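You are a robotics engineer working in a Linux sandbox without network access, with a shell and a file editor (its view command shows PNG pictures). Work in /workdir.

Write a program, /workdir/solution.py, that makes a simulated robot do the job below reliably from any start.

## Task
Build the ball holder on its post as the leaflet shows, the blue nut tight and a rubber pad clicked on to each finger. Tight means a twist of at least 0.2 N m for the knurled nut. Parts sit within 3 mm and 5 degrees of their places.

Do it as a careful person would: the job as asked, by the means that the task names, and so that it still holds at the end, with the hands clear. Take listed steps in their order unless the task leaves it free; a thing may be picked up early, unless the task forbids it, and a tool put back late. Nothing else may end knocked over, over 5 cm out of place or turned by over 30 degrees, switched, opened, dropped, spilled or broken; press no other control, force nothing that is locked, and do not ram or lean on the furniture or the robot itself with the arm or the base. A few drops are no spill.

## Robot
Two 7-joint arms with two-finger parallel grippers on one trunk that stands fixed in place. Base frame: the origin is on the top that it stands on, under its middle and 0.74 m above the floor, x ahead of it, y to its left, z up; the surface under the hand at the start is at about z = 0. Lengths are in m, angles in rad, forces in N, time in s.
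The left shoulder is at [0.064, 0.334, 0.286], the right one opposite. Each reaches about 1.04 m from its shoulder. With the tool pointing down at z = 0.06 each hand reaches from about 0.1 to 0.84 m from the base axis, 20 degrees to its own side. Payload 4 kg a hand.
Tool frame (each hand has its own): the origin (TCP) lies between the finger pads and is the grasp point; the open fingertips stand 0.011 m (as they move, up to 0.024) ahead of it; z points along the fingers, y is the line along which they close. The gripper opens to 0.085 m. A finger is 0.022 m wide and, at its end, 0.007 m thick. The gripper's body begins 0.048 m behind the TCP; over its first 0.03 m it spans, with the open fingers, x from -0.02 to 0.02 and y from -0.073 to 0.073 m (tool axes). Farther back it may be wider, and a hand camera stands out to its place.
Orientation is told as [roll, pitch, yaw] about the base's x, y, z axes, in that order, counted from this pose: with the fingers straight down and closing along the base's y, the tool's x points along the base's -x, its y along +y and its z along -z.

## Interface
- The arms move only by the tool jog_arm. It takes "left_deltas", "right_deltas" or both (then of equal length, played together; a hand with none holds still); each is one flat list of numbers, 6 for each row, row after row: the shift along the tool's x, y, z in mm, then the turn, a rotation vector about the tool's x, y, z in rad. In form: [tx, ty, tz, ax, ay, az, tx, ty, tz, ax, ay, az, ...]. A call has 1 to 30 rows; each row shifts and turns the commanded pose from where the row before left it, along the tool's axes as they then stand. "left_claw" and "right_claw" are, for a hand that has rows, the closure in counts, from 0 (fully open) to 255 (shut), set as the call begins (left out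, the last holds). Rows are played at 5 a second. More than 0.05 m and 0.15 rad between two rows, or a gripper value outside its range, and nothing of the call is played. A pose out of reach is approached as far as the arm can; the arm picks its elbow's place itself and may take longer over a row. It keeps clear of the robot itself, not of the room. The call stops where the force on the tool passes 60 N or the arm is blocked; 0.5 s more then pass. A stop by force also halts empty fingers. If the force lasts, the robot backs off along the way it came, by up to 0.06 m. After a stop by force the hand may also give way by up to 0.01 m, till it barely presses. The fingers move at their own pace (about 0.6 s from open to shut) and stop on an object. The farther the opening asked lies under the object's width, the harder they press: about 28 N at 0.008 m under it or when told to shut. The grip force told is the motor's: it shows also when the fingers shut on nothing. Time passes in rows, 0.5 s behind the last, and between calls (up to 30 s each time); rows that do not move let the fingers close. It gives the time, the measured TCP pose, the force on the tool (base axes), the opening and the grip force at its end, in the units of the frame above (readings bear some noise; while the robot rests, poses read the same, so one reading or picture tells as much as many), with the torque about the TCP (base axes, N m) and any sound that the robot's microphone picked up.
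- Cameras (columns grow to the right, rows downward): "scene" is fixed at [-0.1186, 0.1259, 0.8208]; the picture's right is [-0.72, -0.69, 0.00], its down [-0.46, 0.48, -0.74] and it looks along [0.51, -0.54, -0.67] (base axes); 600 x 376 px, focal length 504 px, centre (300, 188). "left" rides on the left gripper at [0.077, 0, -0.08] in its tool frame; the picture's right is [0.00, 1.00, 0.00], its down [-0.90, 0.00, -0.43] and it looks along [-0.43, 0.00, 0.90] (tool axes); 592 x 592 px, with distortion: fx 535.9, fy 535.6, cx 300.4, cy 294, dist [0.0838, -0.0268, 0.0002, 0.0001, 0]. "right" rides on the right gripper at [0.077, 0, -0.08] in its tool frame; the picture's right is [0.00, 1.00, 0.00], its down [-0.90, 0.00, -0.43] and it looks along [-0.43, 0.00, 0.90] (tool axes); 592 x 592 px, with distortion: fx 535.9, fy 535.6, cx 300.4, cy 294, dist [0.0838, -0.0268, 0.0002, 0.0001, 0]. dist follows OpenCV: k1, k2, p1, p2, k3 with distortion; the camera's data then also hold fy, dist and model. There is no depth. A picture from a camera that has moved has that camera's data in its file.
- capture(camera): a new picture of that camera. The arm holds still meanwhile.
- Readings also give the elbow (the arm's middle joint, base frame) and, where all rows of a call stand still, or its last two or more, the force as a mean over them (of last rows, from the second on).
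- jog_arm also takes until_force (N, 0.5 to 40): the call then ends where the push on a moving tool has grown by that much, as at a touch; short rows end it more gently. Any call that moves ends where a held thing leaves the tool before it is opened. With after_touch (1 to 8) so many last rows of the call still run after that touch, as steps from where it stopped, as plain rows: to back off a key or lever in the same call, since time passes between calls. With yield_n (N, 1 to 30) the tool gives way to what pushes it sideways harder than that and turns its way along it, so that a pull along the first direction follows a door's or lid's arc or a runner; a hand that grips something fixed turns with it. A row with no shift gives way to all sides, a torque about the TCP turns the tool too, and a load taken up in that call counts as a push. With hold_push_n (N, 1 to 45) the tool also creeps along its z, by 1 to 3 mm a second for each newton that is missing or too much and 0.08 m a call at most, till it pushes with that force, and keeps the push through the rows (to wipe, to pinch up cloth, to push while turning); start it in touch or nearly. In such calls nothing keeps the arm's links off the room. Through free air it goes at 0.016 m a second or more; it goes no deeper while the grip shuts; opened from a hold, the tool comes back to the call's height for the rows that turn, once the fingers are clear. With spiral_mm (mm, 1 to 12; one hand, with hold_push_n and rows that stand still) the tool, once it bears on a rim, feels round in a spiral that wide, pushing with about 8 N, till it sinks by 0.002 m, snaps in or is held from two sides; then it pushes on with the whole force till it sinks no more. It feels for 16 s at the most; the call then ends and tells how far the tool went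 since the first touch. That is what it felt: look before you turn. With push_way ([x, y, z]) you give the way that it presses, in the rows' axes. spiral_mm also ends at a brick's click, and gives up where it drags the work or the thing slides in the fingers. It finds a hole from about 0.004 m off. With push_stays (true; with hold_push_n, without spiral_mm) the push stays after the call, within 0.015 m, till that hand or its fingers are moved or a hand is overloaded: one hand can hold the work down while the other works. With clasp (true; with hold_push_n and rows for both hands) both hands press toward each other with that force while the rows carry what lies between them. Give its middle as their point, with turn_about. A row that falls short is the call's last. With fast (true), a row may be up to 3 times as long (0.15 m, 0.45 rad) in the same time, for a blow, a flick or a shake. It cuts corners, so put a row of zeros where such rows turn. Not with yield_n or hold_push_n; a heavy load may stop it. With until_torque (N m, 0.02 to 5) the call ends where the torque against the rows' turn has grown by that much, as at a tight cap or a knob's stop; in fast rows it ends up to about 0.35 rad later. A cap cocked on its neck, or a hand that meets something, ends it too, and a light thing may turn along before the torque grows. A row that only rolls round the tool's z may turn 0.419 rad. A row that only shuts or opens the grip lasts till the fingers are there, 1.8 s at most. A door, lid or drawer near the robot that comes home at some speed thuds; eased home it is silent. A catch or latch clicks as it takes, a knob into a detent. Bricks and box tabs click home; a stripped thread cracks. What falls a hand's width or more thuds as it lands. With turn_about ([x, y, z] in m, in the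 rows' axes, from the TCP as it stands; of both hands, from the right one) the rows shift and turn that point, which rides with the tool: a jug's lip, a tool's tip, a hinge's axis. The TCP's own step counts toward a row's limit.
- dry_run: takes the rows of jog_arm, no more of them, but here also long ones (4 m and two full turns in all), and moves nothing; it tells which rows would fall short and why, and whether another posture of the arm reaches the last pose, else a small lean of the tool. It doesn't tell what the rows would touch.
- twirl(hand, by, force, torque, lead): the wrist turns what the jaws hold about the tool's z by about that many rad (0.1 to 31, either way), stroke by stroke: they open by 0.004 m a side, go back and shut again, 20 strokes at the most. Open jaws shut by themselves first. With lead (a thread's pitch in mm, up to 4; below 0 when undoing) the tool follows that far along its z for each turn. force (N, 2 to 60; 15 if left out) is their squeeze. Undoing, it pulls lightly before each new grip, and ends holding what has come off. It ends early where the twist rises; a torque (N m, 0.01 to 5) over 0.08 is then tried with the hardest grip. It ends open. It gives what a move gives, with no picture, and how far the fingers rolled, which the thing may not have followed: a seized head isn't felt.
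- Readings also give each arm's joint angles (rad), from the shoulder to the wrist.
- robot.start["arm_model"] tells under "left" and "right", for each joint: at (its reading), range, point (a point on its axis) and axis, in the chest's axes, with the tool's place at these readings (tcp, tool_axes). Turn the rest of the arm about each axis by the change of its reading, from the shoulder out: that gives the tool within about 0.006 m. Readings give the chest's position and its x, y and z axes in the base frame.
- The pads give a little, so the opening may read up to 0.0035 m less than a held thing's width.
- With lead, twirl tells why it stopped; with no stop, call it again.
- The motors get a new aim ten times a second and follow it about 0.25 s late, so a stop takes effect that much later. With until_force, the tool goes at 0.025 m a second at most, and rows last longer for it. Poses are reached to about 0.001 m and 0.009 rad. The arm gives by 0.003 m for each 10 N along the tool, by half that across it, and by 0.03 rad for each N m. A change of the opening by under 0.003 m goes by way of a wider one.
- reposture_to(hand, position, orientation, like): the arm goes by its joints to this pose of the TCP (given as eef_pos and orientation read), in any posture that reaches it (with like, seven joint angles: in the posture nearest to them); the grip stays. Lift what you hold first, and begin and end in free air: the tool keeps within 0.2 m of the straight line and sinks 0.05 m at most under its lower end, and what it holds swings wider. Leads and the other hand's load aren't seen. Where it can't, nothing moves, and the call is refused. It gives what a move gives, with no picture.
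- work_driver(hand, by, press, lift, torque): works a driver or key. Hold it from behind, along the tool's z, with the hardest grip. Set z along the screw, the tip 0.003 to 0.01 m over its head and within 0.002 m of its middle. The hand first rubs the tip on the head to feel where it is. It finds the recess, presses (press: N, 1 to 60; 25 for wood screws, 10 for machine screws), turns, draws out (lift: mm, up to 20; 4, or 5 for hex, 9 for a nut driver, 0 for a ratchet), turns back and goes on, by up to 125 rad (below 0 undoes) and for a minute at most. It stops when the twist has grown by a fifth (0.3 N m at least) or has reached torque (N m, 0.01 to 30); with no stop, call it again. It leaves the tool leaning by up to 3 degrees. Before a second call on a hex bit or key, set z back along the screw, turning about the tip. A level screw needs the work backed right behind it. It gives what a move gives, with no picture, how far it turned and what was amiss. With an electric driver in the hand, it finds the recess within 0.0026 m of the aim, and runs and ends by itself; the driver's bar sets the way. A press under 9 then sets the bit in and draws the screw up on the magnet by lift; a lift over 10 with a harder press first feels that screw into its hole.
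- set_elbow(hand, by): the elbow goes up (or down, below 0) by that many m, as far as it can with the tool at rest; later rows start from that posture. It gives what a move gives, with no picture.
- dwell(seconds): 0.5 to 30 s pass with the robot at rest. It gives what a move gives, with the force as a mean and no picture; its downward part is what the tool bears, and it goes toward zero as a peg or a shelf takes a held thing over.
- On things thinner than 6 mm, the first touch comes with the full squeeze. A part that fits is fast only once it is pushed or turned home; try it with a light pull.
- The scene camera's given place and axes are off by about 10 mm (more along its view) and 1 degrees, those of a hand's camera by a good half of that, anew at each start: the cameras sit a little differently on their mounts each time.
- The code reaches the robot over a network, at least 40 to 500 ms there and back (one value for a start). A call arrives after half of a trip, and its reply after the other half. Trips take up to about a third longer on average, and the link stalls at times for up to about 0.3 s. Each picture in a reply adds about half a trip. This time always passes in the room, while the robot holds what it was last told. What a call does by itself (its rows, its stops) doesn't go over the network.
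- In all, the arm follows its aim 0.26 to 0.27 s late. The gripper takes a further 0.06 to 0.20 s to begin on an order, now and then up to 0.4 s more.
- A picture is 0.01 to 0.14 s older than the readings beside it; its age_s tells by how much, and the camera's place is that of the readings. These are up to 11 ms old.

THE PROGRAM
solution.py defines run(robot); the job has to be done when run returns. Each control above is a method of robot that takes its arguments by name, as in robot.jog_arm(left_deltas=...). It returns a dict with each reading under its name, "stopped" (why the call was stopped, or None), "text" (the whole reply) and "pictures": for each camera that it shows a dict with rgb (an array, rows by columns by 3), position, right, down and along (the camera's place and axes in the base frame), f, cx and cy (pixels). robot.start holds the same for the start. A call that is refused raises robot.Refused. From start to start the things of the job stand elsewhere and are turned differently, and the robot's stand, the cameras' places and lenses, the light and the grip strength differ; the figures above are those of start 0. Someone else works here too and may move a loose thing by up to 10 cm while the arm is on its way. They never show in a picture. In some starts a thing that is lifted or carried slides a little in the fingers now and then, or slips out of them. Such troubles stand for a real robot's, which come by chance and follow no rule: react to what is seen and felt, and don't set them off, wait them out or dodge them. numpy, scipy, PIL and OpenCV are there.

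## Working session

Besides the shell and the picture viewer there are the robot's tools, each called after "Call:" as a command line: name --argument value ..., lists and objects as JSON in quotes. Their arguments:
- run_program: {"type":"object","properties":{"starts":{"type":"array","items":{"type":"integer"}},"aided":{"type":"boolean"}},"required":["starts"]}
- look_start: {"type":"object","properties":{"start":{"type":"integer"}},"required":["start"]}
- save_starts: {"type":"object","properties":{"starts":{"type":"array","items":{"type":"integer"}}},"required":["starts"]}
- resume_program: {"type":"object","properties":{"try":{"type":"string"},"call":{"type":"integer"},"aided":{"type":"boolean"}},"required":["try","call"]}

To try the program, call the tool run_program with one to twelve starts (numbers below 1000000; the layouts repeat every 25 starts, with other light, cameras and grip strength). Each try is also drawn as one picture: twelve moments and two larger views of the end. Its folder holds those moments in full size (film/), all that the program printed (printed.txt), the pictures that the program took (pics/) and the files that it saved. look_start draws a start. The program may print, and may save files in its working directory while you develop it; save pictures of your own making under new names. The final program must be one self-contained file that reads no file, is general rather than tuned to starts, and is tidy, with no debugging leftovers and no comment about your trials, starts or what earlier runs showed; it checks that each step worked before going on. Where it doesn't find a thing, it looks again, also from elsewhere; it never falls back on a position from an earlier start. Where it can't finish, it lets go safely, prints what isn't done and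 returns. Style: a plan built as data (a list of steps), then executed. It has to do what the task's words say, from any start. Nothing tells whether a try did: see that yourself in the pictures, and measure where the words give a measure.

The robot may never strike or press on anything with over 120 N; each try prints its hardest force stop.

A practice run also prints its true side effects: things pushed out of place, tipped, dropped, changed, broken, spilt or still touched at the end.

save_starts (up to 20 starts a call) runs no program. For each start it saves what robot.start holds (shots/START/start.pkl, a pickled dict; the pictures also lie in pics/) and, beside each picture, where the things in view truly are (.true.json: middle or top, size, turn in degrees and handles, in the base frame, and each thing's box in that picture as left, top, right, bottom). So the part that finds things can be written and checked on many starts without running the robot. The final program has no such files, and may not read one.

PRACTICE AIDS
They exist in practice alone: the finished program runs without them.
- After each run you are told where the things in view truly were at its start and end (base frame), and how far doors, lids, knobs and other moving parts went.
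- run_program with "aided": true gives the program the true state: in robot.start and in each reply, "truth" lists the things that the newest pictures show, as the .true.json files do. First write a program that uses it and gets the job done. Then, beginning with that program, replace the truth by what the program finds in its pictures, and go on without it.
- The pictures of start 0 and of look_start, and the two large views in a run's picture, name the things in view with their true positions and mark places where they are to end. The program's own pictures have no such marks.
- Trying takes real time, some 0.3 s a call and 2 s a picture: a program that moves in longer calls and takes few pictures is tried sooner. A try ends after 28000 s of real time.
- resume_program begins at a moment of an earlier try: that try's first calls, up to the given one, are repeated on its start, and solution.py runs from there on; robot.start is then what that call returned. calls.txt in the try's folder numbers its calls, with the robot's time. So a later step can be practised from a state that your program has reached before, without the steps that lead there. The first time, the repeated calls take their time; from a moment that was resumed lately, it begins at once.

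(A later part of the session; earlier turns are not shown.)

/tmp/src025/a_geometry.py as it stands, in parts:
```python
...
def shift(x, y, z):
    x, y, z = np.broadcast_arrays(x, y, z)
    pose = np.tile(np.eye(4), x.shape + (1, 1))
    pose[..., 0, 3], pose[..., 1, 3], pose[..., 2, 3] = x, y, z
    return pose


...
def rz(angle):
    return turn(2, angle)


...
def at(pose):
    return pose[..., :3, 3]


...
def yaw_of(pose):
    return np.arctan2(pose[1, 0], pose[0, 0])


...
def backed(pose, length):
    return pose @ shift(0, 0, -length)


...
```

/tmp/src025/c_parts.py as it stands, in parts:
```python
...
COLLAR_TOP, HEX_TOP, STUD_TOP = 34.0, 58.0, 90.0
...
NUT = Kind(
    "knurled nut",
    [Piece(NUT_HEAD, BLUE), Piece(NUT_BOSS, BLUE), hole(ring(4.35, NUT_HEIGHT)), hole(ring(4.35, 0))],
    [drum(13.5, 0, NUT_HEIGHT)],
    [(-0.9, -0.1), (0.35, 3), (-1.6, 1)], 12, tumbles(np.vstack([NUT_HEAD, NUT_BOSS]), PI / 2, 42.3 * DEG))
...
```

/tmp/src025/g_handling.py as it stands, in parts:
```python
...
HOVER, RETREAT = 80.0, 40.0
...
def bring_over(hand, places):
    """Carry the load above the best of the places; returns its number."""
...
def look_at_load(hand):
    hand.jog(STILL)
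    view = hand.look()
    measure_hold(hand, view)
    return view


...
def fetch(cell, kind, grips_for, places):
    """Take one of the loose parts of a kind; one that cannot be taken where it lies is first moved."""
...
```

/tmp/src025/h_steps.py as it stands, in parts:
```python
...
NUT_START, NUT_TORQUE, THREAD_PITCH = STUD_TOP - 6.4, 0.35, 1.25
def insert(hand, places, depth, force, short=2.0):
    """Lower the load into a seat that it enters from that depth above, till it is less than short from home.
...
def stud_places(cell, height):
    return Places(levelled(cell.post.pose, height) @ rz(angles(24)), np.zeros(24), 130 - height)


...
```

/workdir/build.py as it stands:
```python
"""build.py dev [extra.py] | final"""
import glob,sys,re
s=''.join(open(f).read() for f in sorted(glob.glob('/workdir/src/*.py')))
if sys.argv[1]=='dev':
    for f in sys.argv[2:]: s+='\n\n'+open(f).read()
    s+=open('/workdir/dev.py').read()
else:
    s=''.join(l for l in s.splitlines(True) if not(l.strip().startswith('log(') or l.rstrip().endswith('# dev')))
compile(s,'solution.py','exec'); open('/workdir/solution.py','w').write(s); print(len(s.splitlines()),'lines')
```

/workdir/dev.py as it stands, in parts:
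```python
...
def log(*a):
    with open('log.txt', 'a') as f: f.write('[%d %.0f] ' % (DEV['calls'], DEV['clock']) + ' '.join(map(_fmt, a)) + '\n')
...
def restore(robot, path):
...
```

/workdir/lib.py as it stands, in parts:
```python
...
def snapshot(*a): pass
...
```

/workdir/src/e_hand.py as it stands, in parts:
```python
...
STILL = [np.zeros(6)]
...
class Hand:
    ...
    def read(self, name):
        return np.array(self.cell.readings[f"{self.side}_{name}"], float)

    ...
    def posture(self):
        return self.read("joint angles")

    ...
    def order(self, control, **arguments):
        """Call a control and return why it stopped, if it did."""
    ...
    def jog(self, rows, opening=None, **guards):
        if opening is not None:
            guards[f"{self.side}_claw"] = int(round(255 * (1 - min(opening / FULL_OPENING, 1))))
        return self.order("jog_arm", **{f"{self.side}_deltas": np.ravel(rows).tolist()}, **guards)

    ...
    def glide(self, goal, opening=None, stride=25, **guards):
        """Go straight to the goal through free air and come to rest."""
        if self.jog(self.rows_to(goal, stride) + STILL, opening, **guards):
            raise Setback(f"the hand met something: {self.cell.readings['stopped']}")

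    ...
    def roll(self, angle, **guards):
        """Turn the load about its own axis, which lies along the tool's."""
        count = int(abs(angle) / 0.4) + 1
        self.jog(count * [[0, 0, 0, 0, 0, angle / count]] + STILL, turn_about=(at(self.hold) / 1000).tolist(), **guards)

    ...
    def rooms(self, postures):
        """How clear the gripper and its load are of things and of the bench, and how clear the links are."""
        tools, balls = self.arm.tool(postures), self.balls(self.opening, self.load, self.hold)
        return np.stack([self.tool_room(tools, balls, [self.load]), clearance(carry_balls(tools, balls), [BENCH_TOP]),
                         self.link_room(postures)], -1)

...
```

```bash
cd /workdir && cat src/b_arm.py src/z_plan.py; grep -h "twirl" runs/025_start6/trace.txt runs/025_start7/trace.txt runs/025_start8/trace.txt | cut -c1-420
```

```text
# ---------------------------------------------------------------- the arms

# The first joint is kept from swinging the arm behind the camera pole.
JOINT_LOW = np.array([-3.05, -2.19, -3.05, 0.25, -3.05, -2.04, -3.05])
JOINT_HIGH = np.array([1.65, 2.19, 3.05, 2.56, 3.05, 2.04, 3.05])
ARM_TWISTS = np.array([0, -0.35, 0.35, -0.7, 0.7, -1.05, 1.05])
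WRIST_TO_TCP = 309.4
FULL_OPENING = 85.0
BODY_BALLS = np.array(
    [[0, 0, -80, 32], [80, 0, -97, 23], [55, 0, -115, 24], [52, 22, -165, 30], [52, -22, -165, 30]]
    + [[*point, 16] for point in ring(38, -99, 8)] + [[0, 0, z, 54] for z in range(-135, -311, -35)], float)


def tip_reach(opening):
    """How far the fingertips stand ahead of the TCP at an opening."""
    return np.sqrt(57.15 ** 2 - (opening / 2 - 5.1) ** 2) - 32.5


def jaw_balls(opening):
    """Balls (x, y, z, radius) that fill the gripper's two fingers."""
    y, tip = opening / 2, tip_reach(opening)
    balls = [(x, y + out, tip - 1, 1) for x in (-10, 0, 10) for out in (1, 6)]
    balls += [(x, y + 3.7, tip - back, 3.7) for x in (-7.5, 7.5) for back in (5, 12, 19, 27)]
    balls += [(x, y + out, tip - back, r) for x in (-5, 5) for out, back, r in ((10, 35, 9), (18, 49, 13))]
    balls += [(0, y / 2 + 34, -52, 17), (0, 53, -73, 16), (0, y / 2 + 4, -52, 19)]
    balls = np.array(balls, float)
    return np.vstack([balls, balls * [1, -1, 1, 1]])


def jaw_blocks(opening):
    """Blocks that cover what the fingers hide from the hand's camera."""
    y, tip = opening / 2, tip_reach(opening)
    blocks = np.array([block(-11, 11, y + 0.3, y + 7, tip - 38, tip - 0.5),
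                       block(-14, 14, y + 4, y + 14, tip - 60, tip - 18),
                       block(-18, 18, y + 4, 70, tip - 75, tip - 40)])
    return np.vstack([blocks, blocks * [1, -1, 1]])


def carry_balls(pose, balls):
    centres = carry(pose, balls[:, :3])
    return np.concatenate([centres, np.broadcast_to(balls[:, 3:], centres.shape[:-1] + (1,))], -1)


class Arm:
    """Kinematics of one arm; the left one is the mirror image of the right one."""

    def __init__(self, side):
        self.sign = 1 if side == "right" else -1
        self.shoulder = np.array([60, -330 * self.sign, 285.5])
        self.upper = np.array([0, -11.8 * self.sign, 420.9])
        self.fore = np.array([0, 13.1 * self.sign, 314.3])

    def frames(self, q):
        """The frames at the elbow, the wrist and the TCP."""
        s, q = self.sign, np.moveaxis(q, -1, 0)
        elbow = shift(*self.shoulder) @ rz(s * q[0]) @ ry(q[1]) @ shift(*self.upper)
        wrist = elbow @ rz(-s * q[2]) @ ry(q[3]) @ shift(*self.fore)
        return elbow, wrist, wrist @ rz(-s * q[4]) @ ry(q[5]) @ rz(PI - s * q[6]) @ shift(0, 0, WRIST_TO_TCP)

    def tool(self, q):
        return self.frames(q)[2]

    def link_balls(self, q):
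        """Balls along the upper arm (6) and the forearm (5)."""
        elbow, wrist, _ = (at(frame)[..., None, :] for frame in self.frames(q))
        upper = self.shoulder + (elbow - self.shoulder) * np.linspace(1 / 6, 1, 6)[:, None]
        fore = elbow + (wrist - elbow) * np.linspace(0.17, 0.83, 5)[:, None]
        centres = np.concatenate([upper, fore], -2)
        return np.concatenate([centres, np.full(centres.shape[:-1] + (1,), 58.0)], -1)

    def solve(self, poses, twists=ARM_TWISTS):
        """Joint angles for each pose, upper arm twist and wrist flip; NaN where there are none."""
        s, poses = self.sign, poses[..., None, :, :]
        reach = at(backed(poses, WRIST_TO_TCP)) - self.shoulder
        (_, a, upper), (_, b, fore) = self.upper, self.fore
        along, across = upper * fore, -a * fore * np.sin(s * twists)
        need = (norm(reach) ** 2 - a * a - b * b - upper ** 2 - fore ** 2) / 2 - a * b * np.cos(twists)
        with np.errstate(invalid="ignore"):
            bend = np.arctan2(across, along) + np.arccos(need / np.hypot(along, across))
            twist = np.broadcast_to(twists, bend.shape)
            limb = at(shift(*self.upper) @ rz(-s * twist) @ ry(bend) @ shift(*self.fore))
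            out = np.sqrt(limb[..., 0] ** 2 + limb[..., 2] ** 2 - reach[..., 2] ** 2)
        lean = np.arctan2(out, reach[..., 2]) - np.arctan2(limb[..., 0], limb[..., 2])
        swing = np.arctan2(reach[..., 1], reach[..., 0]) - np.arctan2(limb[..., 1], out)
        rest = (rz(swing) @ ry(lean) @ rz(-s * twist) @ ry(bend)).swapaxes(-1, -2) @ poses
        postures = []
        for flip in (1, -1):
            roll = np.arctan2(flip * rest[..., 1, 2], flip * rest[..., 0, 2])
            pitch = flip * np.arccos(np.clip(rest[..., 2, 2], -1, 1))
            spin = np.arctan2(flip * rest[..., 2, 1], -flip * rest[..., 2, 0])
            postures.append(np.stack([s * swing, lean, twist, bend, -s * roll, pitch, s * (PI - spin)], -1))
        return wrapped(np.concatenate(postures, -2))


def slack(q):
    """How far the joints are from the nearest end of their ranges."""
    return np.nan_to_num(np.minimum(q - JOINT_LOW, JOINT_HIGH - q).min(-1), nan=-1)


def effort(q0, q1):
    change = np.abs(q1 - q0)
    return change.max(-1) + 0.15 * change.sum(-1)



# ---------------------------------------------------------------- the plan

Step = namedtuple("Step", "name action tries")

PLAN = [
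    Step("find the post", find_post, 3),
    Step("calibrate the cameras", calibrate_cameras, 3),
    Step("find the parts", survey, 3),
    Step("clear the space round the post", tidy, 8),
    Step("put the hub on the post", partial(build_in, HUB, mount_hub), 8),
    Step("put the six fingers in the hub", partial(build_in, FINGER, mount_finger), 16),
    Step("put the disc on the fingers' heels", partial(build_in, DISC, mount_disc), 8),
    Step("screw the nut tight", tighten_nut, 8),
    Step("see that the fingers are clamped in their places", partial(inspect, kind=FINGER), 1),
    Step("click a pad on to each finger", partial(build_in, PAD, mount_pad), 16),
    Step("take the hands away", stand_clear, 3),
]


def let_go(cell):
    """Back the working hand off and put down what it holds."""
    hand = cell.active
    if hand.load:
        if hand.load.pose[2, 3] < 120:
            lift(hand, 30)
        lay_down(hand, with_drop(free_places(cell, hand.load, ways_to_lie(hand.load.kind, hand.taken_from))))
    else:
        hand.jog(STILL, hand.opening + 4)
        hand.glide(backed(hand.tool, RETREAT), until_force=GUARD)


def recover(cell):
    """Let go, and look for what has gone missing: where the hand was, on the holder, then all over the bench."""
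    here = at(cell.active.tool)[:2]
    let_go(cell)
    if cell.fitted(LEAFLET):
        search(cell, [here - at(cell.post.pose)[:2]], 420)
        search_holder(cell)
        search(cell, OVERVIEW, 420)


def give_up(cell):
    let_go(cell)
    stand_clear(cell)


def carry_out(cell, step):
    """Try a step till it has worked; returns what stood in the way if it never did."""
    trouble = None
    for _ in range(step.tries):
        try:
            if trouble:
                recover(cell)
            step.action(cell)
            snapshot(cell, step.name)  # dev
            return None
        except (Setback, cell.robot.Refused) as setback:
            trouble = setback
            log("SETBACK", step.name, repr(setback))
    return trouble


def run(robot):
    cv2.setNumThreads(1)
    cell = Cell(robot)
    for number, step in enumerate(PLAN):
        trouble = carry_out(cell, step)
        if trouble:
            if cell.workers:
                carry_out(cell, Step("let go", give_up, 2))
            print(f"Stopped, as {trouble}. Not done: {'; '.join(step.name for step in PLAN[number:])}.")
            return
    print("The ball holder is built.")
[561 1103.0] twirl {'by': 20, 'torque': 0.35, 'lead': 1.25} -> [ 265.3 -130.3  105.3] w41.2 F[0.17, -0.11, -0.05] M[-0.01, 0.02, -0.01] fingers rolled: 17.104 | strokes: 6
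[583 1201.2] twirl {'by': 20, 'torque': 0.35, 'lead': 1.25} -> [ 264.7 -129.8  102.4] w41.6 F[0.02, 0.08, -0.21] M[0.01, 0.02, 0.02] fingers rolled: 13.963 | strokes: 5
[591 1254.4] twirl {'by': 20, 'torque': 0.35, 'lead': 1.25} -> [ 265.  -130.   101.8] w40.7 F[-0.16, 0.03, -0.24] M[0.0, 0.03, 0.03] fingers rolled: 6.109 | strokes: 4 | stopped: the twist at the wrist rose to the torque asked for
[480 1016.3] twirl {'by': 20, 'torque': 0.35, 'lead': 1.25} -> [ 264.7 -129.9  107.6] w42.3 F[-0.33, 0.01, 0.24] M[-0.02, 0.01, -0.05] fingers rolled: 13.265 | strokes: 5
[487 1084.4] twirl {'by': 20, 'torque': 0.35, 'lead': 1.25} -> [ 265.1 -129.8  106.2] w41.8 F[-0.21, 0.06, 0.14] M[0.02, -0.02, 0.01] fingers rolled: 12.915 | strokes: 5
[493 1160.3] twirl {'by': 20, 'torque': 0.35, 'lead': 1.25} -> [ 264.7 -130.   102.8] w41.6 F[0.02, 0.21, 0.2] M[0.02, -0.01, 0.03] fingers rolled: 11.676 | strokes: 6
[499 1193.0] twirl {'by': 20, 'torque': 0.35, 'lead': 1.25} -> [ 264.9 -130.2  102.9] w41.3 F[0.06, -0.03, 0.16] M[-0.04, -0.04, -0.02] fingers rolled: 1.571 | strokes: 4 | stopped: the twist at the wrist rose to the torque asked for
[446 866.4] twirl {'by': 20, 'torque': 0.35, 'lead': 1.25} -> [ 314.5 -479.7  106.4] w41.3 F[-0.05, 0.05, 0.07] M[-0.03, 0.01, -0.01] fingers rolled: 17.628 | strokes: 6
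[454 939.4] twirl {'by': 20, 'torque': 0.35, 'lead': 1.25} -> [ 314.7 -479.9  105. ] w41.3 F[-0.06, 0.03, -0.09] M[0.01, 0.01, -0.06] fingers rolled: 13.788 | strokes: 5
[461 990.9] twirl {'by': 20, 'torque': 0.35, 'lead': 1.25} -> [ 315.  -480.   102.9] w41.6 F[-0.2, 0.05, 0.18] M[-0.02, 0.01, -0.01] fingers rolled: 5.376 | strokes: 4 | stopped: the twist at the wrist rose to the torque asked for
```

```bash
cd /workdir && cat src/f_cell.py
```

```text
# ---------------------------------------------------------------- finding things

WANTED = {STAND.name: 2, HUB.name: 1, FINGER.name: 6, DISC.name: 1, NUT.name: 1, PAD.name: 6}
LEAST_SUPPORT = 0.6
OVERVIEW = [(-130, 280), (130, 280), (130, 0), (-130, 0), (-130, -280), (130, -280)]
SECOND_LOOKS = [(0, -430), (-220, -350), (-220, -120), (0, -140), (200, -140), (200, 140), (0, 140), (-220, 120),
                (-220, 350), (0, 400)]
SEAT_HEIGHTS = {HUB.name: COLLAR_TOP, DISC.name: DISC_SEAT, NUT.name: NUT_SEAT}
# How far a part that is built in may be shifted and turned from where it was last known.
SEAT_PLAY = {HUB.name: (0.3, 0.3, 1, 0, 0, 0.05), FINGER.name: (0.3, 0.3, 1, 0.01, 0.02, 0.04),
             DISC.name: (0.5, 0.5, 2, 0, 0, 0), NUT.name: (0.2, 0.2, 5, 0, 0, 0), PAD.name: (1, 1, 1, 0, 0, 0)}


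class Cell:
    """The robot and all that is known about its bench."""

    def __init__(self, robot):
        self.robot, self.readings = robot, robot.start
        self.hands = [Hand(self, "right"), Hand(self, "left")]
        self.active = self.hands[1]
        self.workers = []
        self.things = []

    @property
    def post(self):
        return self.fitted(POST)[0]

    def fitted(self, kind):
        return [thing for thing in self.things if thing.kind is kind and thing.is_fitted]

    def loose(self, kind):
        return [thing for thing in self.things if thing.kind is kind and not thing.is_fitted]

    def others(self, *but):
        return [thing for thing in self.things if thing not in but]

    def solids(self, ignore=()):
        around = placed(SURROUNDINGS + ([] if self.fitted(LEAFLET) else [ANY_LEAFLET]), shift(*at(self.post.pose)))
        return CAMERA_POLE + around + [solid for thing in self.others(*ignore) for solid in thing.solids]


def look_at(hands, target, distance, lean=0.0, yaw=None, aside=0.0):
    """Look at the target with one of the hands, as near to that lean and yaw as can be."""
    leans, sides, yaws = grid([0, 0.25, 0.5, 0.75], angles(6), angles(12))
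    leans, sides, yaws = (a[(leans > 0) | (sides == 0)] for a in (leans, sides, yaws))
    cameras = shift(*target) @ rz(sides) @ ry(leans) @ rz(yaws - sides) @ DOWN @ shift(aside, abs(aside) / 2, -distance)
    costs = 6 * np.abs(leans - lean) + (0 if yaw is None else 3 * np.abs(wrapped(yaws - yaw)))
    way = cheapest(hand.ways_to(cameras @ inv(hand.mount), costs) for hand in hands)
    way.hand.travel(way.posture)
    way.hand.jog(STILL, None if way.hand.load else FULL_OPENING)
    return way.hand, way.hand.look()


def best_match(view, skyline, kind, guesses, spread, slop=4.0, frame=None):
    found = max((match(view, skyline, kind, guess, spread, frame, slop) for guess in guesses), key=lambda m: m.support)
    return match(view, skyline, kind, found.pose, spread, frame, 1.5)


def posts_in(view, centre, span):
    skyline = view.skyline()
    found = [best_match(view, skyline, POST, guesses[:2], (5, 5, 10, 0.02, 0.02, 0.2))
             for guesses in spot(view, skyline, POST, centre, span, 0.3)]
    return sorted((m for m in found if m.support > 0.45 and norm(at(m.pose)) > 140), key=lambda m: -m.support)


def find_post(cell):
    """Find the post roughly, and give each arm a place to rest."""
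    picture = cell.robot.capture(camera="scene")["pictures"]["scene"]
    found = posts_in(View(picture, told_pose(picture)), (300, -200), 550)
    for hand in cell.hands:
        found = found or posts_in(hand.look(), at(hand.tool), 450)
    if not found:
        for hand in cell.hands:
            hand.glide(shift(-40, -50 * hand.arm.sign, 30) @ hand.tool, until_force=10)
        raise Setback("the post is not in view")
    cell.things = [Thing(POST, levelled(found[0].pose, 0), True)]
    for hand in cell.hands[::-1]:
        side = cell.post.pose[1, 3] - 430 * hand.arm.sign
        side = min(side, -330) if hand.side == "right" else max(side, 330)
        x, y, yaw = grid([200, 280, 360], side + hand.arm.sign * np.array([-40, 0, 60, 250]), angles(8))
        hand.rest = cheapest([hand.ways_to(shift(x, y, 400) @ rz(yaw) @ DOWN, np.abs(y - side) / 40)]).posture
        if hand is cell.active:
            hand.travel(hand.rest)
    log("post", at(cell.post.pose), found[0].support)


def calibrate(cell, hand):
    """Find where the hand's camera truly sits, and the post with it, from several views of the plate."""
    views, tools, sights = [], [], []
    yaw = None
    for distance, lean, aside in ((330, 0, 0), (310, 0, 85), (190, 0.25, 0), (310, 0, -85), (220, 0.5, 0), (180, 0, 0)):
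        _, view = look_at([hand], at(cell.post.pose), distance, lean, yaw, aside)
        if yaw is None:
            yaw, turning = yaw_of(view.pose @ DOWN), -np.sign(hand.posture[6]) * hand.arm.sign
        yaw += 0.7 * turning
        found = posts_in(view, at(cell.post.pose), 130)
        if found:
            views.append(view)
            tools.append(hand.tool)
            sights.append(found[0])
            if len(views) == 1 and not cell.workers:
                cell.post.pose = levelled(found[0].pose, 0)
        log("calib", hand.side, distance, hand.posture, found and (at(found[0].pose), found[0].support))
    if len(views) < 4:
        raise Setback("the plate was not seen often enough")

    def plate_from(tool, numbers):
        return inv(tool @ hand.mount @ nudge(numbers[:6])) @ shift(*numbers[6:8], 0) @ cell.post.pose @ rz(numbers[8])

    def misses(numbers):
        corners = POST.pieces[0].points
        return np.ravel([view.pixels(carry(plate_from(tool, numbers), corners)) - view.project(carry(m.pose, corners))
                         for view, tool, m in zip(views, tools, sights)])

    rough = least_squares(misses, np.zeros(9), loss="soft_l1", x_scale="jac").x
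    fine, support, _ = fit_outlines(
        [(view, view.skyline(), POST, lambda n, tool=tool: plate_from(tool, rough + n)) for view, tool in zip(views, tools)],
        (3, 3, 3, 0.01, 0.01, 0.01, 3, 3, 0.02), (5, 4, 3, 2.5, 2.5))
    numbers = rough + fine
    log("calibrated", hand.side, numbers * [1, 1, 1, 1e3, 1e3, 1e3, 1, 1, 1e3], fine[:3], support)
    if support < 0.6:
        raise Setback("the views of the plate do not agree")
    hand.mount = hand.mount @ nudge(numbers[:6])
    hand.mat = np.median([view.mat for view in views], 0)
    cell.post.pose = shift(*numbers[6:8], 0) @ cell.post.pose @ rz(numbers[8])
    log("post", at(cell.post.pose), yaw_of(cell.post.pose) / DEG)
    cell.workers.append(hand)


def calibrate_cameras(cell):
    """Calibrate each hand that can work at the post."""
    for hand in cell.hands:
        above = raised(cell.post.pose, 150) @ rz(angles(4)) @ DOWN
        if hand not in cell.workers and (slack(hand.arm.solve(above)) > 0.15).any():
            calibrate(cell, hand)


def leaflet_in(views, post):
    """The leaflet's pose: where its white border and the bench beside it show best."""
    def rim(out):
        foot = np.c_[np.full(17, -max(out, 0)), np.linspace(-200, 200, 17), np.zeros(17)]
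        sides = np.c_[np.zeros(16), np.repeat([-210 - out, 210 + out], 8), np.tile(np.linspace(10, 150, 8), 2)]
        return np.vstack([foot + max(-out, 0) * LEAFLET_FACE[:3, 2], carry(LEAFLET_FACE, sides)])

    points, signs = np.vstack([rim(-7), rim(10)]), np.repeat([1, -1], 33)
    charts = [cv2.blur(view.likeness(LEAFLET) + 1, (7, 7)) * (view.skyline() < 0) for view in views]
    best = shift(*(at(post.pose) + [250, 0, 0]))
    for dx, dy, dyaw in ((80, 180, 0.35), (10, 20, 0.05)):
        x, y, yaw = grid(np.linspace(-dx, dx, 17), np.linspace(-dy, dy, 25), np.linspace(-dyaw, dyaw, 15))
        poses = best @ shift(x, y, 0) @ rz(yaw)
        scores = sum(sample(chart, view.project(carry(poses, points))) @ signs for chart, view in zip(charts, views))
        best = poses[scores.argmax()]
    return best if scores.max() > 25 else None


def bore_darkness(view, kind, pose):
    """How much darker than its rim a round part's bore is; 0 if none faces the camera."""
    for piece in (kind.pieces[number] for number in shown_pieces(kind, at(inv(pose) @ view.pose))):
        if piece.role == HOLE:
            rings = piece.points * np.array([[[0.5, 0.5, 1]], [[1.4, 1.4, 1]]])
            inner, outer = sample(view.tone, view.project(carry(pose, rings)))[..., 2].mean(1)
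            return outer - inner
    return 0.0


def tumbled_match(view, skyline, kind, guesses, slop):
    """Fit a small round part. It lies as it was last known to, else upright, unless it is plainly seen not to."""
    def merit(m):
        return m.support + 0.5 * min(bore_darkness(view, kind, m.pose), 0.6)

    floor = guesses[0][2, 3] - grounded(kind, guesses[0])[2, 3]
    lies = shift(*Thing(kind, guesses[0]).middle[:2], floor) @ kind.rests
    usual = best_match(view, skyline, kind, guesses if len(guesses) == 1 else lies[:1], FLAT, slop)
    toward_eye = at(view.pose) - at(usual.pose)
    if usual.seen < 0.9 or toward_eye[2] < 0.8 * norm(toward_eye):
        return usual
    others = [match(view, skyline, kind, lie, FLAT, slop=slop) for lie in lies[:2 if usual.support > 0.9 else None]]
    other = best_match(view, skyline, kind, [max(others, key=merit).pose], FLAT, 2)
    log("lie", kind.name, tilt_of(usual.pose), usual.support, merit(usual), tilt_of(other.pose), other.support, merit(other)) if merit(other) > merit(usual) - 0.05 and abs(tilt_of(usual.pose) - tilt_of(other.pose)) > 0.1 else None
    return other if other.support > 0.7 and merit(other) > merit(usual) + 0.1 else usual


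def loose_match(cell, view, skyline, kind, guesses, slop):
    """Fit a part that lies about. A finger may lie any way up, with its belly on the bench or propped up."""
    if kind in (NUT, PAD):
        return tumbled_match(view, skyline, kind, guesses, slop)
    if kind is not FINGER:
        return best_match(view, skyline, kind, guesses, FLAT, slop)
    props = [solid for thing in cell.loose(STAND) + [cell.post] for solid in thing.solids]
    if len(guesses) == 1:
        guesses = guesses[0] @ SPINDLE @ rz(np.array([0, -20, 20]) * DEG) @ inv(SPINDLE)
    is_propped = clearance(carry_balls(guesses[0], balls_of(FINGER)), props) < 4
    if not is_propped:
        rays = at(view.pose) - at(guesses @ BELLY)
        guesses = shift(*(rays.T * (BELLY_RADIUS - at(guesses @ BELLY)[:, 2]) / rays[:, 2])) @ guesses
    return best_match(view, skyline, kind, guesses, (5, 5, 3 if is_propped else 0, 0.15, 0.15, 0.15), slop)


def sightings(cell, view, kind, known, span):
    """How the known parts of a kind show in a view, and all such parts around its middle, best first."""
    def is_plain(m):
        return m.support > (LEAST_SUPPORT if kind is not FINGER and tilt_of(m.pose) > 0.5 else 0.88)

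    skyline = view.skyline(cell.others(*known))
    centre = at(view.pose) - view.pose[:3, 2] * view.pose[2, 3] / min(view.pose[2, 2], -0.5)
    found = [loose_match(cell, view, skyline, kind, thing.pose[None], 3) for thing in known]
    for guesses in spot(view, np.where(skyline > 25, skyline, 0), kind, centre, span):
        middle = Thing(kind, guesses[0]).middle
        if not any(is_plain(m) and norm(Thing(kind, m.pose).middle - middle) < 12 for m in found):
            ray = at(view.pose) - middle
            floor = sample(skyline, view.project(middle[None])[None])[0, 0].clip(0, STAND_HEIGHT) * (kind is not STAND)
            found.append(loose_match(cell, view, skyline, kind, shift(*(ray * floor / ray[2])) @ guesses, 4))
    return found[:len(known)], sorted(found, key=lambda m: -m.support * min(m.seen + 0.2, 1))


def notice(cell, view, span=300):
    """Bring what is known about the loose parts up to date with a view."""
    for kind in (KINDS[name] for name in WANTED):
        known = [t for t in cell.loose(kind) if view.holds(view.project(t.middle[None]), -20).all()
                 and all(t is not hand.load for hand in cell.hands)]
        checks, found = sightings(cell, view, kind, known, span)
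        gone = [t for t, m in zip(known, checks) if m.seen > 0.75 and m.support < LEAST_SUPPORT]
        taken = []
        for m in found:
            middle, distance = Thing(kind, m.pose).middle, apart(view.pose, m.pose) / max(m.seen, 0.01)
            if m.support < LEAST_SUPPORT or m.seen < 0.55 or any(norm(middle - other) < 19 for other in taken):
                continue
            taken.append(middle)
            same = [t for t in cell.loose(kind) if norm(t.middle - middle) < 19]
            if not same and is_on_bench(cell, middle, gone):
                same = sorted(gone, key=lambda t: norm(t.middle - middle)) or [Thing(kind, m.pose)]
                cell.things = cell.others(same[0]) + same[:1]
                log("new", kind.name, middle, m.support, m.seen, len(gone))
            if same and (same[0] in gone or distance < 1.2 * same[0].seen_from):
                same[0].pose, same[0].seen_from = m.pose, distance
                gone = [t for t in gone if t is not same[0]]
        cell.things = cell.others(*gone)
        if gone:  # dev
            log("gone", kind.name, [t.middle for t in gone])


def is_on_bench(cell, middle, ignore):
    """Whether a sighting lies on this station's bench, and not inside something else."""
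    return clearance(np.r_[middle, 0][None], cell.solids(ignore)) > 0 and abs(middle[1] - cell.post.pose[1, 3]) < 540


def missing(cell):
    counts = Counter(thing.kind.name for thing in cell.things)
    return [name for name, count in WANTED.items() if counts[name] < count]


def bench_views(cell, places, distance, lean=0.0):
    """Views of places, given from the post; places that cannot be looked at are left out."""
    for x, y in at(cell.post.pose)[:2] + np.array(places):
        try:
            yield look_at(cell.workers, (max(x, 130), y, 0), distance, lean)[1]
        except Setback as setback:
            log("no view of", x, y, setback)
            continue


def search(cell, places, distance, lean=0.0):
    """Look at one place after another as long as a part is missing."""
    for place in places:
        for view in bench_views(cell, [place], distance, lean) if missing(cell) else ():
            notice(cell, view)


def survey(cell):
    """Look the bench over for the leaflet and the parts, and again from elsewhere for any that is missing."""
    views = list(bench_views(cell, OVERVIEW, 450))
    leaflet = None if cell.fitted(LEAFLET) else leaflet_in(views, cell.post)
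    if leaflet is not None:
        cell.things.append(Thing(LEAFLET, leaflet, True))
    for view in views:
        notice(cell, view)
    search(cell, SECOND_LOOKS, 380, 0.25)
    log("survey", Counter(thing.kind.name for thing in cell.things))


def open_seats(cell, kind):
    """The places on the holder, as far as it is built, that still wait for a part of a kind."""
    if kind is FINGER:
        seats = [socket for hub in cell.fitted(HUB) for socket in hub.pose @ SOCKETS]
    elif kind is PAD:
        seats = [shift(*at(finger.pose @ PEG)) for finger in cell.fitted(FINGER)]
    else:
        seats = [levelled(cell.post.pose, SEAT_HEIGHTS[kind.name]) @ rz(PI / 6)] if kind.name in SEAT_HEIGHTS else []
    taken = [thing.pose for thing in cell.things if thing.kind is kind]
    return np.reshape([seat for seat in seats if all(apart(seat, pose) > 15 for pose in taken)], (-1, 4, 4))


def seated_match(cell, view, thing):
    above = [other for other in cell.others(thing) if other.kind is not POST and other.middle[2] > thing.middle[2] - 5]
    return match(view, view.skyline(above), thing.kind, thing.pose, SEAT_PLAY[thing.kind.name], thing.pose)


def look_at_holder(cell):
    return look_at(cell.workers, at(raised(cell.post.pose, 90)), 230)[1]


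def search_holder(cell):
    """See whether a missing part has come to sit in its seat. A pad there has not been heard to click, so it is loose."""
    seats = [(KINDS[name], seat) for name in missing(cell) for seat in open_seats(cell, KINDS[name])]
    view = look_at_holder(cell) if seats else None
    for kind, seat in seats:
        fits = [seated_match(cell, view, Thing(kind, raised(seat, height))) for height in (0, 4, 8)]
        found = max(fits, key=lambda m: m.support)
        log("seat", kind.name, found.support, found.seen, at(found.pose) - at(seat))
        if found.support > 0.55 and found.seen > 0.35:
            cell.things.append(Thing(kind, found.pose if kind is PAD else fits[0].pose, kind is not PAD))


def confirm(hand, thing):
    """See that a part sits where it was built in, if need be from elsewhere; returns how it sits."""
    cell, view = hand.cell, hand.look()
    for lean in (0.25, 0.5, None):
        found = seated_match(cell, view, thing)
        log("confirm", thing.kind.name, found.support, found.seen, step_of(inv(thing.pose) @ found.pose) * [1, 1, 1, 57, 57, 57], err(Thing(thing.kind, found.pose)))
        if found.support > 0.4 and found.seen > 0.35:
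            return found.pose
        if lean:
            _, view = look_at(cell.workers, thing.middle, 200, lean)
    cell.things.remove(thing)
    raise Setback(f"the {thing.kind.name} does not sit in its place")
```

```bash
cd /workdir && cat > x4.py <<'EOF'
def txt(hand): return ' | '.join(l for l in hand.cell.readings['text'].split('\n') if l and not l.startswith(('left_', 'right_', 'chest', 'clock', 'truth')))[:200]
def run(robot):
    cv2.setNumThreads(1)
    cell, name = restore(robot, '/workdir/runs/025_start6/state_59.pkl')
    places = stud_places(cell, NUT_START)
    hand = fetch(cell, NUT, round_grips, places)
    bring_over(hand, places)
    def say(*a): log(*a, hand.posture, hand.read('elbow') * 1000, at(hand.tool), hand.rooms(hand.posture[None])[0], txt(hand))
    hand.roll(min(hand.arm.sign * hand.posture[6] + 0.8, 0))
    say('over'); look_at_load(hand)
    place = shift(*at(places.poses[0])) @ rz(yaw_of(hand.load.pose))
    insert(hand, [place] * 3, STUD_TOP - NUT_START, 3, 1.5); say('in')
    hand.roll(1.9, hold_push_n=3, until_torque=0.2); say('rolled')
    nut, hand.load = hand.load, None; nut.is_fitted = True
    for by in (1, 1, 2.8, 2.8, 6):
        hand.order("twirl", hand=hand.side, by=by, torque=NUT_TORQUE, lead=THREAD_PITCH); say('twirl', by)
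    hand.order("set_elbow", hand=hand.side, by=0.3); say('elbow')
    hand.roll = lambda angle: hand.jog((int(abs(angle) / 0.4) + 1) * [[0, 0, 0, 0, 0, angle / (int(abs(angle) / 0.4) + 1)]] + STILL)
    hand.roll(hand.arm.sign * hand.posture[6] - 1.4); say('mid')
    hand.order("twirl", hand=hand.side, by=9, torque=NUT_TORQUE, lead=THREAD_PITCH); say('twirl', 9)
    hand.glide(backed(hand.tool, RETREAT)); say('back'); snapshot(cell, 'x')
    hand.order("set_elbow", hand=hand.side, by=0.3); say('elbow')
EOF
python build.py dev x4.py && grep -n "set_elbow\|twirl" runs/025_start6/log.txt | head; grep -n "SETBACK" runs/025_start*/log.txt | cut -c1-200
```

```text
1987 lines
236:[561 1103] twirl None [ 265.3 -130.3  105.3]
248:[583 1201] twirl None [ 264.7 -129.8  102.4]
250:[591 1254] twirl the twist at the wrist rose to the torque asked for [ 265.  -130.   101.8]
runs/025_start10/log.txt:126:[285 537] SETBACK put the six fingers in the hub Setback('the finger sticks in the hub')
runs/025_start10/log.txt:131:[304 583] SETBACK put the six fingers in the hub Setback('the finger sticks in the hub')
runs/025_start10/log.txt:156:[374 723] SETBACK put the six fingers in the hub Setback('the finger sticks in the hub')
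runs/025_start12/log.txt:47:[89 186] SETBACK clear the space round the post Setback('the jaws did not close on the rubber pad')
runs/025_start13/log.txt:107:[217 452] SETBACK put the six fingers in the hub Setback('no free way for the arm')
runs/025_start6/log.txt:149:[347 639] SETBACK put the six fingers in the hub Setback('the finger sticks in the hub')
runs/025_start6/log.txt:154:[366 675] SETBACK put the six fingers in the hub Setback('the finger sticks in the hub')
runs/025_start6/log.txt:238:[563 1105] SETBACK screw the nut tight Setback('no free way for the arm')
runs/025_start6/log.txt:240:[566 1110] SETBACK screw the nut tight Setback('no free way for the arm')
runs/025_start6/log.txt:242:[569 1115] SETBACK screw the nut tight Setback('no free way for the arm')
runs/025_start6/log.txt:244:[572 1119] SETBACK screw the nut tight Setback('no free way for the arm')
runs/025_start6/log.txt:246:[575 1124] SETBACK screw the nut tight Setback('no free way for the arm')
runs/025_start7/log.txt:148:[343 671] SETBACK put the six fingers in the hub Setback('the finger sticks in the hub')
runs/025_start8/log.txt:103:[208 400] SETBACK put the six fingers in the hub Setback('the finger sticks in the hub')
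runs/025_start8/log.txt:108:[227 438] SETBACK put the six fingers in the hub Setback('the finger sticks in the hub')
runs/025_start9/log.txt:209:[478 1099] SETBACK click a pad on to each finger Setback('the jaws did not close on the rubber pad')
```

Call:
resume_program --try "025_start6" --call 59 --aided true

```text
start 6: the program ran to its end; ended at 276 s after 29 calls; force stops 0; side effects: none; picture: runs/027_start6/film.png
truly, at the start (base frame, m): holder hub middle [0.287, 0.218, 0.013], turned 146.0 degrees; holder finger middle [0.178, 0.143, 0.009], turned -56.0 degrees; holder finger middle [0.458, -0.099, 0.01], turned 155.0 degrees; holder finger middle [0.169, -0.064, 0.01], turned -162.0 degrees; holder finger middle [0.266, -0.423, 0.01], turned -113.0 degrees; holder finger middle [0.307, -0.2, 0.009], turned -25.0 degrees; holder finger middle [0.183, -0.141, 0.011], turned -92.0 degrees; clamp disc middle [0.157, -0.023, 0.004], turned -110.0 degrees; knurled nut middle [0.362, -0.041, 0.008], turned 9.0 degrees; rubber pad middle [0.192, -0.23, 0.009], turned -85.0 degrees; rubber pad middle [0.37, -0.122, 0.009], turned 32.0 degrees; rubber pad middle [0.263, -0.036, 0.009], turned -22.0 degrees; rubber pad middle [0.382, -0.221, 0.009], turned -96.0 degrees; rubber pad middle [0.143, -0.247, 0.009], turned -58.0 degrees; rubber pad middle [0.249, -0.224, 0.009], turned 37.0 degrees; parts bin middle [0.59, 0.195, 0.063], turned -88.0 degrees
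truly, at the end (base frame, m): holder hub middle [0.287, 0.218, 0.013], turned 146.0 degrees; holder finger middle [0.178, 0.143, 0.009], turned -56.0 degrees; holder finger middle [0.458, -0.099, 0.01], turned 155.0 degrees; holder finger middle [0.169, -0.064, 0.01], turned -162.0 degrees; holder finger middle [0.266, -0.423, 0.01], turned -113.0 degrees; holder finger middle [0.307, -0.2, 0.009], turned -25.0 degrees; holder finger middle [0.183, -0.141, 0.011], turned -92.0 degrees; clamp disc middle [0.157, -0.023, 0.004], turned -110.0 degrees; knurled nut middle [0.265, -0.13, 0.086], turned 134.0 degrees; rubber pad middle [0.192, -0.23, 0.009], turned -85.0 degrees; rubber pad middle [0.37, -0.122, 0.009], turned 32.0 degrees; rubber pad middle [0.263, -0.036, 0.009], turned -22.0 degrees; rubber pad middle [0.382, -0.221, 0.009], turned -96.0 degrees; rubber pad middle [0.143, -0.247, 0.009], turned -58.0 degrees; rubber pad middle [0.249, -0.224, 0.009], turned 37.0 degrees; finger stand middle [0.308, -0.324, 0.011], turned -89.0 degrees
t 275.8 cpu 4 calls 88
```

```bash
cd /workdir && tail -14 runs/027_start6/log.txt | cut -c1-330; grep "twirl" runs/025_start*/trace.txt | wc -l
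```

```text
[77 121] seat 0.00 False
[77 121] in [ 1.77  0.92  1.14  1.61 -0.88  1.21  1.56] [  2.3  -8.8 534.8] [ 265.4 -129.2  109.9] [ -0.31  40.   -87.  ] left joints allow a turn about the tool's z of: [2.967, -0.873] | stopped in row 3 (left hand): the force on the tool changed by as much as was asked; the commanded pose now lies on the row's line, as
[78 124] rolled [ 1.46  0.7   0.51  1.6  -0.4   0.95  3.08] [ 96.8  59.4 605.6] [ 265.7 -130.8  109.7] [-0.19 40.   24.61] left joints allow a turn about the tool's z of: [1.047, -3.665]
[79 139] twirl 1 [ 0.9   0.71 -0.41  1.57  0.34  0.93  2.41] [236.9 119.8 605. ] [ 265.4 -130.4  109.7] [ 6.57 40.   32.  ] fingers rolled: 0.995 | strokes: 2
[80 153] twirl 1 [ 0.84  0.73 -0.52  1.58  0.43  0.95  2.26] [247.2 123.5 597.5] [ 264.7 -129.8  109. ] [ 6.62 40.   32.  ] fingers rolled: 0.995 | strokes: 2
[81 169] twirl 2.80 [ 0.67  0.84 -0.86  1.57  0.71  1.06  2.75] [309.9 144.1 570.6] [ 264.9 -130.   108.8] [ 6.23 40.   32.  ] fingers rolled: 2.793 | strokes: 2
[82 194] twirl 2.80 [ 0.69  0.83 -0.82  1.58  0.68  1.03  2.41] [301.  141.2 574.3] [ 264.8 -129.5  108.3] [ 7.03 40.   32.  ] fingers rolled: 2.793 | strokes: 3
[83 225] twirl 6 [ 0.67  0.84 -0.85  1.58  0.7   1.04  2.12] [311.7 142.6 569.3] [ 265.5 -130.3  107.2] [ 6.49 40.   32.  ] fingers rolled: 6.004 | strokes: 3
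[84 227] elbow [ 1.03  0.68 -0.19  1.59  0.15  0.88  2.56] [201.4 106.6 613.9] [ 265.9 -130.5  107.3] [ 6.89 40.   32.  ] left hand out of reach, approached as far as the arm can: row 1
[85 231] mid [ 1.82  1.01  1.3   1.64 -1.02  1.3  -0.47] [-17.5 -22.9 503.2] [ 265.5 -129.9  106.6] [  6.58  40.   -68.33] left joints allow a turn about the tool's z of: [5.236, 0.0]
[86 273] twirl 9 [ 0.89  0.71 -0.42  1.59  0.34  0.9   1.16] [236.4 123.1 605.7] [ 265.1 -129.7  105. ] [ 6.8 40.  32. ] fingers rolled: 9.006 | strokes: 4
[87 275] back [ 0.87  0.65 -0.45  1.55  0.31  0.99  1.18] [228.  138.2 620.8] [ 265.  -128.7  144.8] [25.79 40.   32.  ] left joints allow a turn about the tool's z of: [2.443, -5.236]
[87 275] == snapshot x
[88 276] elbow [ 0.98  0.63 -0.27  1.56  0.18  0.97  1.28] [203.3 128.1 627.9] [ 264.9 -128.6  144.7] [24.52 40.   32.  ] left hand out of reach, approached as far as the arm can: row 1
25
```

```bash
cd /workdir && sed -n 98,112p runs/025_start13/log.txt | cut -c1-220; grep -n "^\[21[2-9] \|^\[22[0-2] " runs/025_start13/trace.txt | cut -c1-260; cat dev.py | head -80
```

```text
[204 420] hold holder finger (0.38, 0.93, 0.97) 0.81 [-0.54  0.49 -0.76 -1.86  0.15 -0.61] E[ 0.2 -0.2  0.9  0.1 -1.1]
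[206 433] carry 0 5.32 [ 1.23  1.06 -0.67  1.59  1.32  1.83  1.51]
[208 434] hold holder finger (0.97, 0.98, 0.99) 0.61 [ 0.52 -0.11 -0.14 -1.58 -2.2  -0.98] E[-1.  -0.3  0.4  0.5 -0.5]
[208 434] skew 0.20 hub E[   0.1   -0.3    0.  -178.2    0. ]
[211 442] touch -6.02
[212 446] seat 0.55 False
[214 447] hold holder finger (0.89, 0.93, 0.90) 0.57 [-0.05  0.02 -1.35  0.13  5.32 -0.42] E[-2.9  0.4  0.6 -3.5  2.1]
[217 452] confirm holder finger 0.83 0.91 [-0.    0.22  0.72  0.06 -0.46  3.18] E[-0.6 -0.4 -0.1  2.  -0.7]
[217 452] == snapshot holder finger
[217 452] SETBACK put the six fingers in the hub Setback('no free way for the arm')
[225 516] take holder finger right [ 477.35 -108.57   10.6 ] 189.04 [-0.22  0.78  0.23  0.   -0.   -0.02] 13.02 54 E[-0.8 -0.3  0.5 -0.2  1.4]
[229 536] grasp holder finger 20.70 [-0.8  0.  -1.3]
[232 538] hold holder finger (0.82, 0.89, 0.91) 0.83 [ 0.22 -0.25 -1.08 -0.    0.25 -0.09] E[-0.8  0.3  1.6 -0.2  0.5]
[233 544] carry 134 12.18 [ 0.55  0.89 -0.01  1.3  -0.06  1.23  1.03]
[235 545] hold holder finger (0.90, 0.90, 0.91) 0.83 [-0.  0.  0.  0.  0. -0.] E[ 0.6  0.5  0.8 -0.3  0.5]
212:[212 445.9] jog_arm {'right_deltas': [7.47, 16.47, 8.72, -0.0, 0.0, 0.0, 21], 'until_force': 5} -> [294.3  86.8  92.4] w20.3 F[1.3, 0.4, 1.1] M[-0.03, -0.01, 0.01] right joints allow a turn about the tool's z of: [4.712, -1.571] | stopped in row 17 (right 
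213:[213 446.9] jog_arm {'right_deltas': [0.0, 0.0, 0.0, 0.0, 0.0, 0.0, 1]} -> [294.3  86.8  92.5] w20.3 F[0.33, 0.04, 0.32] M[-0.02, -0.01, -0.01] right joints allow a turn about the tool's z of: [4.712, -1.571]
214:[214 446.9] capture {'camera': 'right'}
215:[215 449.4] jog_arm {'right_deltas': [0.0, 0.0, 0.0, 0.0, 0.0, 0.0, 1], 'right_claw': 161} -> [294.3  86.8  92.5] w31.2 F[0.06, -0.01, -0.09] M[-0.01, 0.01, 0.01] right joints allow a turn about the tool's z of: [4.712, -1.571]
216:[216 452.0] jog_arm {'right_deltas': [0.0, -0.0, -40.0, -0.0, 0.0, 0.0, 8], 'until_force': 5.0} -> [261.3 100.2 110.2] w31.2 F[0.0, -0.1, -0.1] M[0.0, 0.02, -0.01] right joints allow a turn about the tool's z of: [4.363, -1.571]
217:[217 452.0] capture {'camera': 'right'}
218:[218 479.7] jog_arm {'right_deltas': [0.0, 0.0, 0.0, 0.0, 0.0, 0.0, 1], 'right_claw': 149} -> [261.5 100.1 110. ] w35.1 F[-0.03, 0.22, 0.08] M[0.0, -0.01, 0.02] right joints allow a turn about the tool's z of: [4.363, -1.571]
219:[219 482.3] jog_arm {'right_deltas': [0.0, -0.0, -40.0, -0.0, 0.0, 0.0, 3], 'until_force': 5.0} -> [228.5 114.7 127.8] w35.1 F[-0.3, 0.3, -0.3] M[0.01, 0.02, -0.02] right joints allow a turn about the tool's z of: [3.142, -1.571]
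220:[220 505.0] jog_arm {'right_deltas': [-7.4, -16.48, -8.58, -0.0, 0.0, 0.0, 2], 'until_force': 5.0} -> [228.  115.  147.5] w35.1 F[0.4, 0.0, -0.1] M[-0.01, 0.02, 0.02] right joints allow a turn about the tool's z of: [2.793, -1.571]
221:[221 508.9] reposture_to {'position': [0.305, 0.056, 0.167], 'orientation': [-1.454, -0.685, 1.291]} -> [305.   56.4 166.6] w35.1 F[-0.1, 0.3, -0.8] M[-0.02, 0.02, -0.01] dq0.19 
222:[222 512.3] reposture_to {'position': [0.478, -0.236, 0.264], 'orientation': [-0.662, -0.366, -0.052]} -> [ 477.7 -236.2  264.7] w35.1 F[-0.8, -0.3, -0.2] M[0.02, -0.03, 0.0] dq0.04 


# ---- dev only
import os, time, pickle, traceback
np.set_printoptions(precision=2, suppress=True, linewidth=200)
DEV = dict(calls=0, clock=0, views=[], last=None, t0=time.time())
def _fmt(a):
    if isinstance(a, (float, np.floating)): return '%.2f' % a
    if isinstance(a, (tuple, list)): return '(' + ', '.join(map(_fmt, a)) + ')'
    return str(a)
def log(*a):
    with open('log.txt', 'a') as f: f.write('[%d %.0f] ' % (DEV['calls'], DEV['clock']) + ' '.join(map(_fmt, a)) + '\n')
def record(hand, view):
    r = DEV['last']; p = {k: v for k, v in r['pictures'][hand.side].items() if k != 'rgb'}
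    with open('views.pkl', 'ab') as f:
        pickle.dump(dict(call=DEV['calls'], side=hand.side, pic=p, tool=hand.tool, mount=hand.mount, opening=hand.opening, mat=hand.mat,
                         truth=r.get('truth'), hold=hand.hold if hand.load else None, load=hand.load.kind.name if hand.load else None,
                         things=[(t.kind.name, t.pose, t.is_fitted) for t in hand.cell.things]), f)
def err(thing):
    t = DEV.get('truth') or []; t = t['things'] if isinstance(t, dict) else t
    pose = thing.pose; name = thing.kind.name
    c = carry(pose, [[31.85, 0, 17.5] if thing.kind is FINGER else [0, 0, points_of(thing.kind)[:, 2].max() / 2]])[0]
    t = [x for x in t if name in x['name'] and 'centre' in x]
    if not t: return 'E-'
    T = min(t, key=lambda x: norm(np.array(x['centre']) * 1000 - c))
    return 'E%s' % np.round(np.r_[c - np.array(T['centre']) * 1000, wrapped(yaw_of(pose) - T['yaw'] * DEG) / DEG if thing.kind in (FINGER, HUB) else 0, tilt_of(pose) / DEG - T['tilt']], 1)
def snapshot(cell, name):
    for_hand = lambda h: dict(mount=h.mount, rest=h.rest, mat=h.mat, load=h.load and cell.things.index(h.load), hold=h.hold, held_width=h.held_width, grips=getattr(h, 'grips', None) and tuple(h.grips))
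    state = dict(things=[dict(t.__dict__, kind=t.kind.name) for t in cell.things], hands=[for_hand(h) for h in cell.hands],
                 active=cell.hands.index(cell.active), workers=[cell.hands.index(h) for h in cell.workers], calls=DEV['calls'], name=name,
                 readings={k: v for k, v in cell.readings.items() if k != 'pictures'})
    pickle.dump(state, open('state_%d.pkl' % DEV['calls'], 'wb')); log('== snapshot', name)
def restore(robot, path):
    state = pickle.load(open(path, 'rb')); own = robot.start
    robot.start = pickle.load(open('/workdir/shots/0/start.pkl', 'rb')); cell = Cell(robot)
    cell.readings = own if 'left_eef_pos' in own else state['readings']
    for d in state['things']:
        t = Thing(None, None); t.__dict__.update(d); t.kind = KINDS.get(d['kind'], LEAFLET); cell.things.append(t)
    for h, d in zip(cell.hands, state['hands']):
        h.__dict__.update(d); h.load = None if d['load'] is None else cell.things[d['load']]
        if d.get('grips'): h.grips = Grips(*d['grips'])
    cell.active = cell.hands[state['active']]; cell.workers = [cell.hands[i] for i in state['workers']]; DEV['calls'] = state['calls']
    return cell, state['name']
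class Proxy:
    def __init__(s, r): s._r = r; s.start = r.start; s.Refused = r.Refused
    def __getattr__(s, name):
        f = getattr(s._r, name)
        def call(**k):
            DEV['calls'] += 1
            try: r = f(**k)
            except s.Refused as e:
                q = DEV['last'] and DEV['last'].get(k.get('hand', 'left') + '_joint angles')
                log('REFUSED', name, k.get('hand'), np.array(k.get('like', 0)), 'from', q, e); DEV['calls'] -= 1; raise
            DEV['last'] = r; DEV['truth'] = r.get('truth') or DEV.get('truth'); DEV['clock'] = r.get('clock', DEV['clock'])
            with open('trace.txt', 'a') as o:
                h = k.get('hand') or k.get('camera') or ('left' if 'left_deltas' in k else 'right')
                kk = {a: (np.reshape(b, (-1, 6)).sum(0).round(2).tolist() + [len(b) // 6] if a.endswith('deltas') else np.round(b, 3).tolist() if isinstance(b, list) else b) for a, b in k.items() if a not in ('like', 'hand')}
                o.write('[%d %.1f] %s %s' % (DEV['calls'], DEV['clock'], name, kk))
                if h + '_eef_pos' in r:
                    o.write(' -> %s w%.1f F%s M%s' % (np.array(r[h + '_eef_pos']) * 1000, r[h + '_width'] * 1000, r.get(h + '_mean force', r[h + '_wrist_force']), r[h + '_moment']))
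                    if 'like' in k: o.write(' dq%.2f' % np.abs(np.array(k['like']) - r[h + '_joint angles']).max())
                    o.write(' ' + ' | '.join(l for l in r['text'].split('\n') if l and not l.startswith(('left_', 'right_', 'chest', 'clock', 'truth')))[:400])
                o.write('\n')
            return r
        return call
_run = run
def run(robot):
    c0 = time.process_time()
    try: _run(Proxy(robot))
    except Exception:
        log(traceback.format_exc()); print(traceback.format_exc()[-600:])
    print('t', DEV['clock'], 'cpu %.0f' % (time.process_time() - c0), 'calls', DEV['calls'])
```

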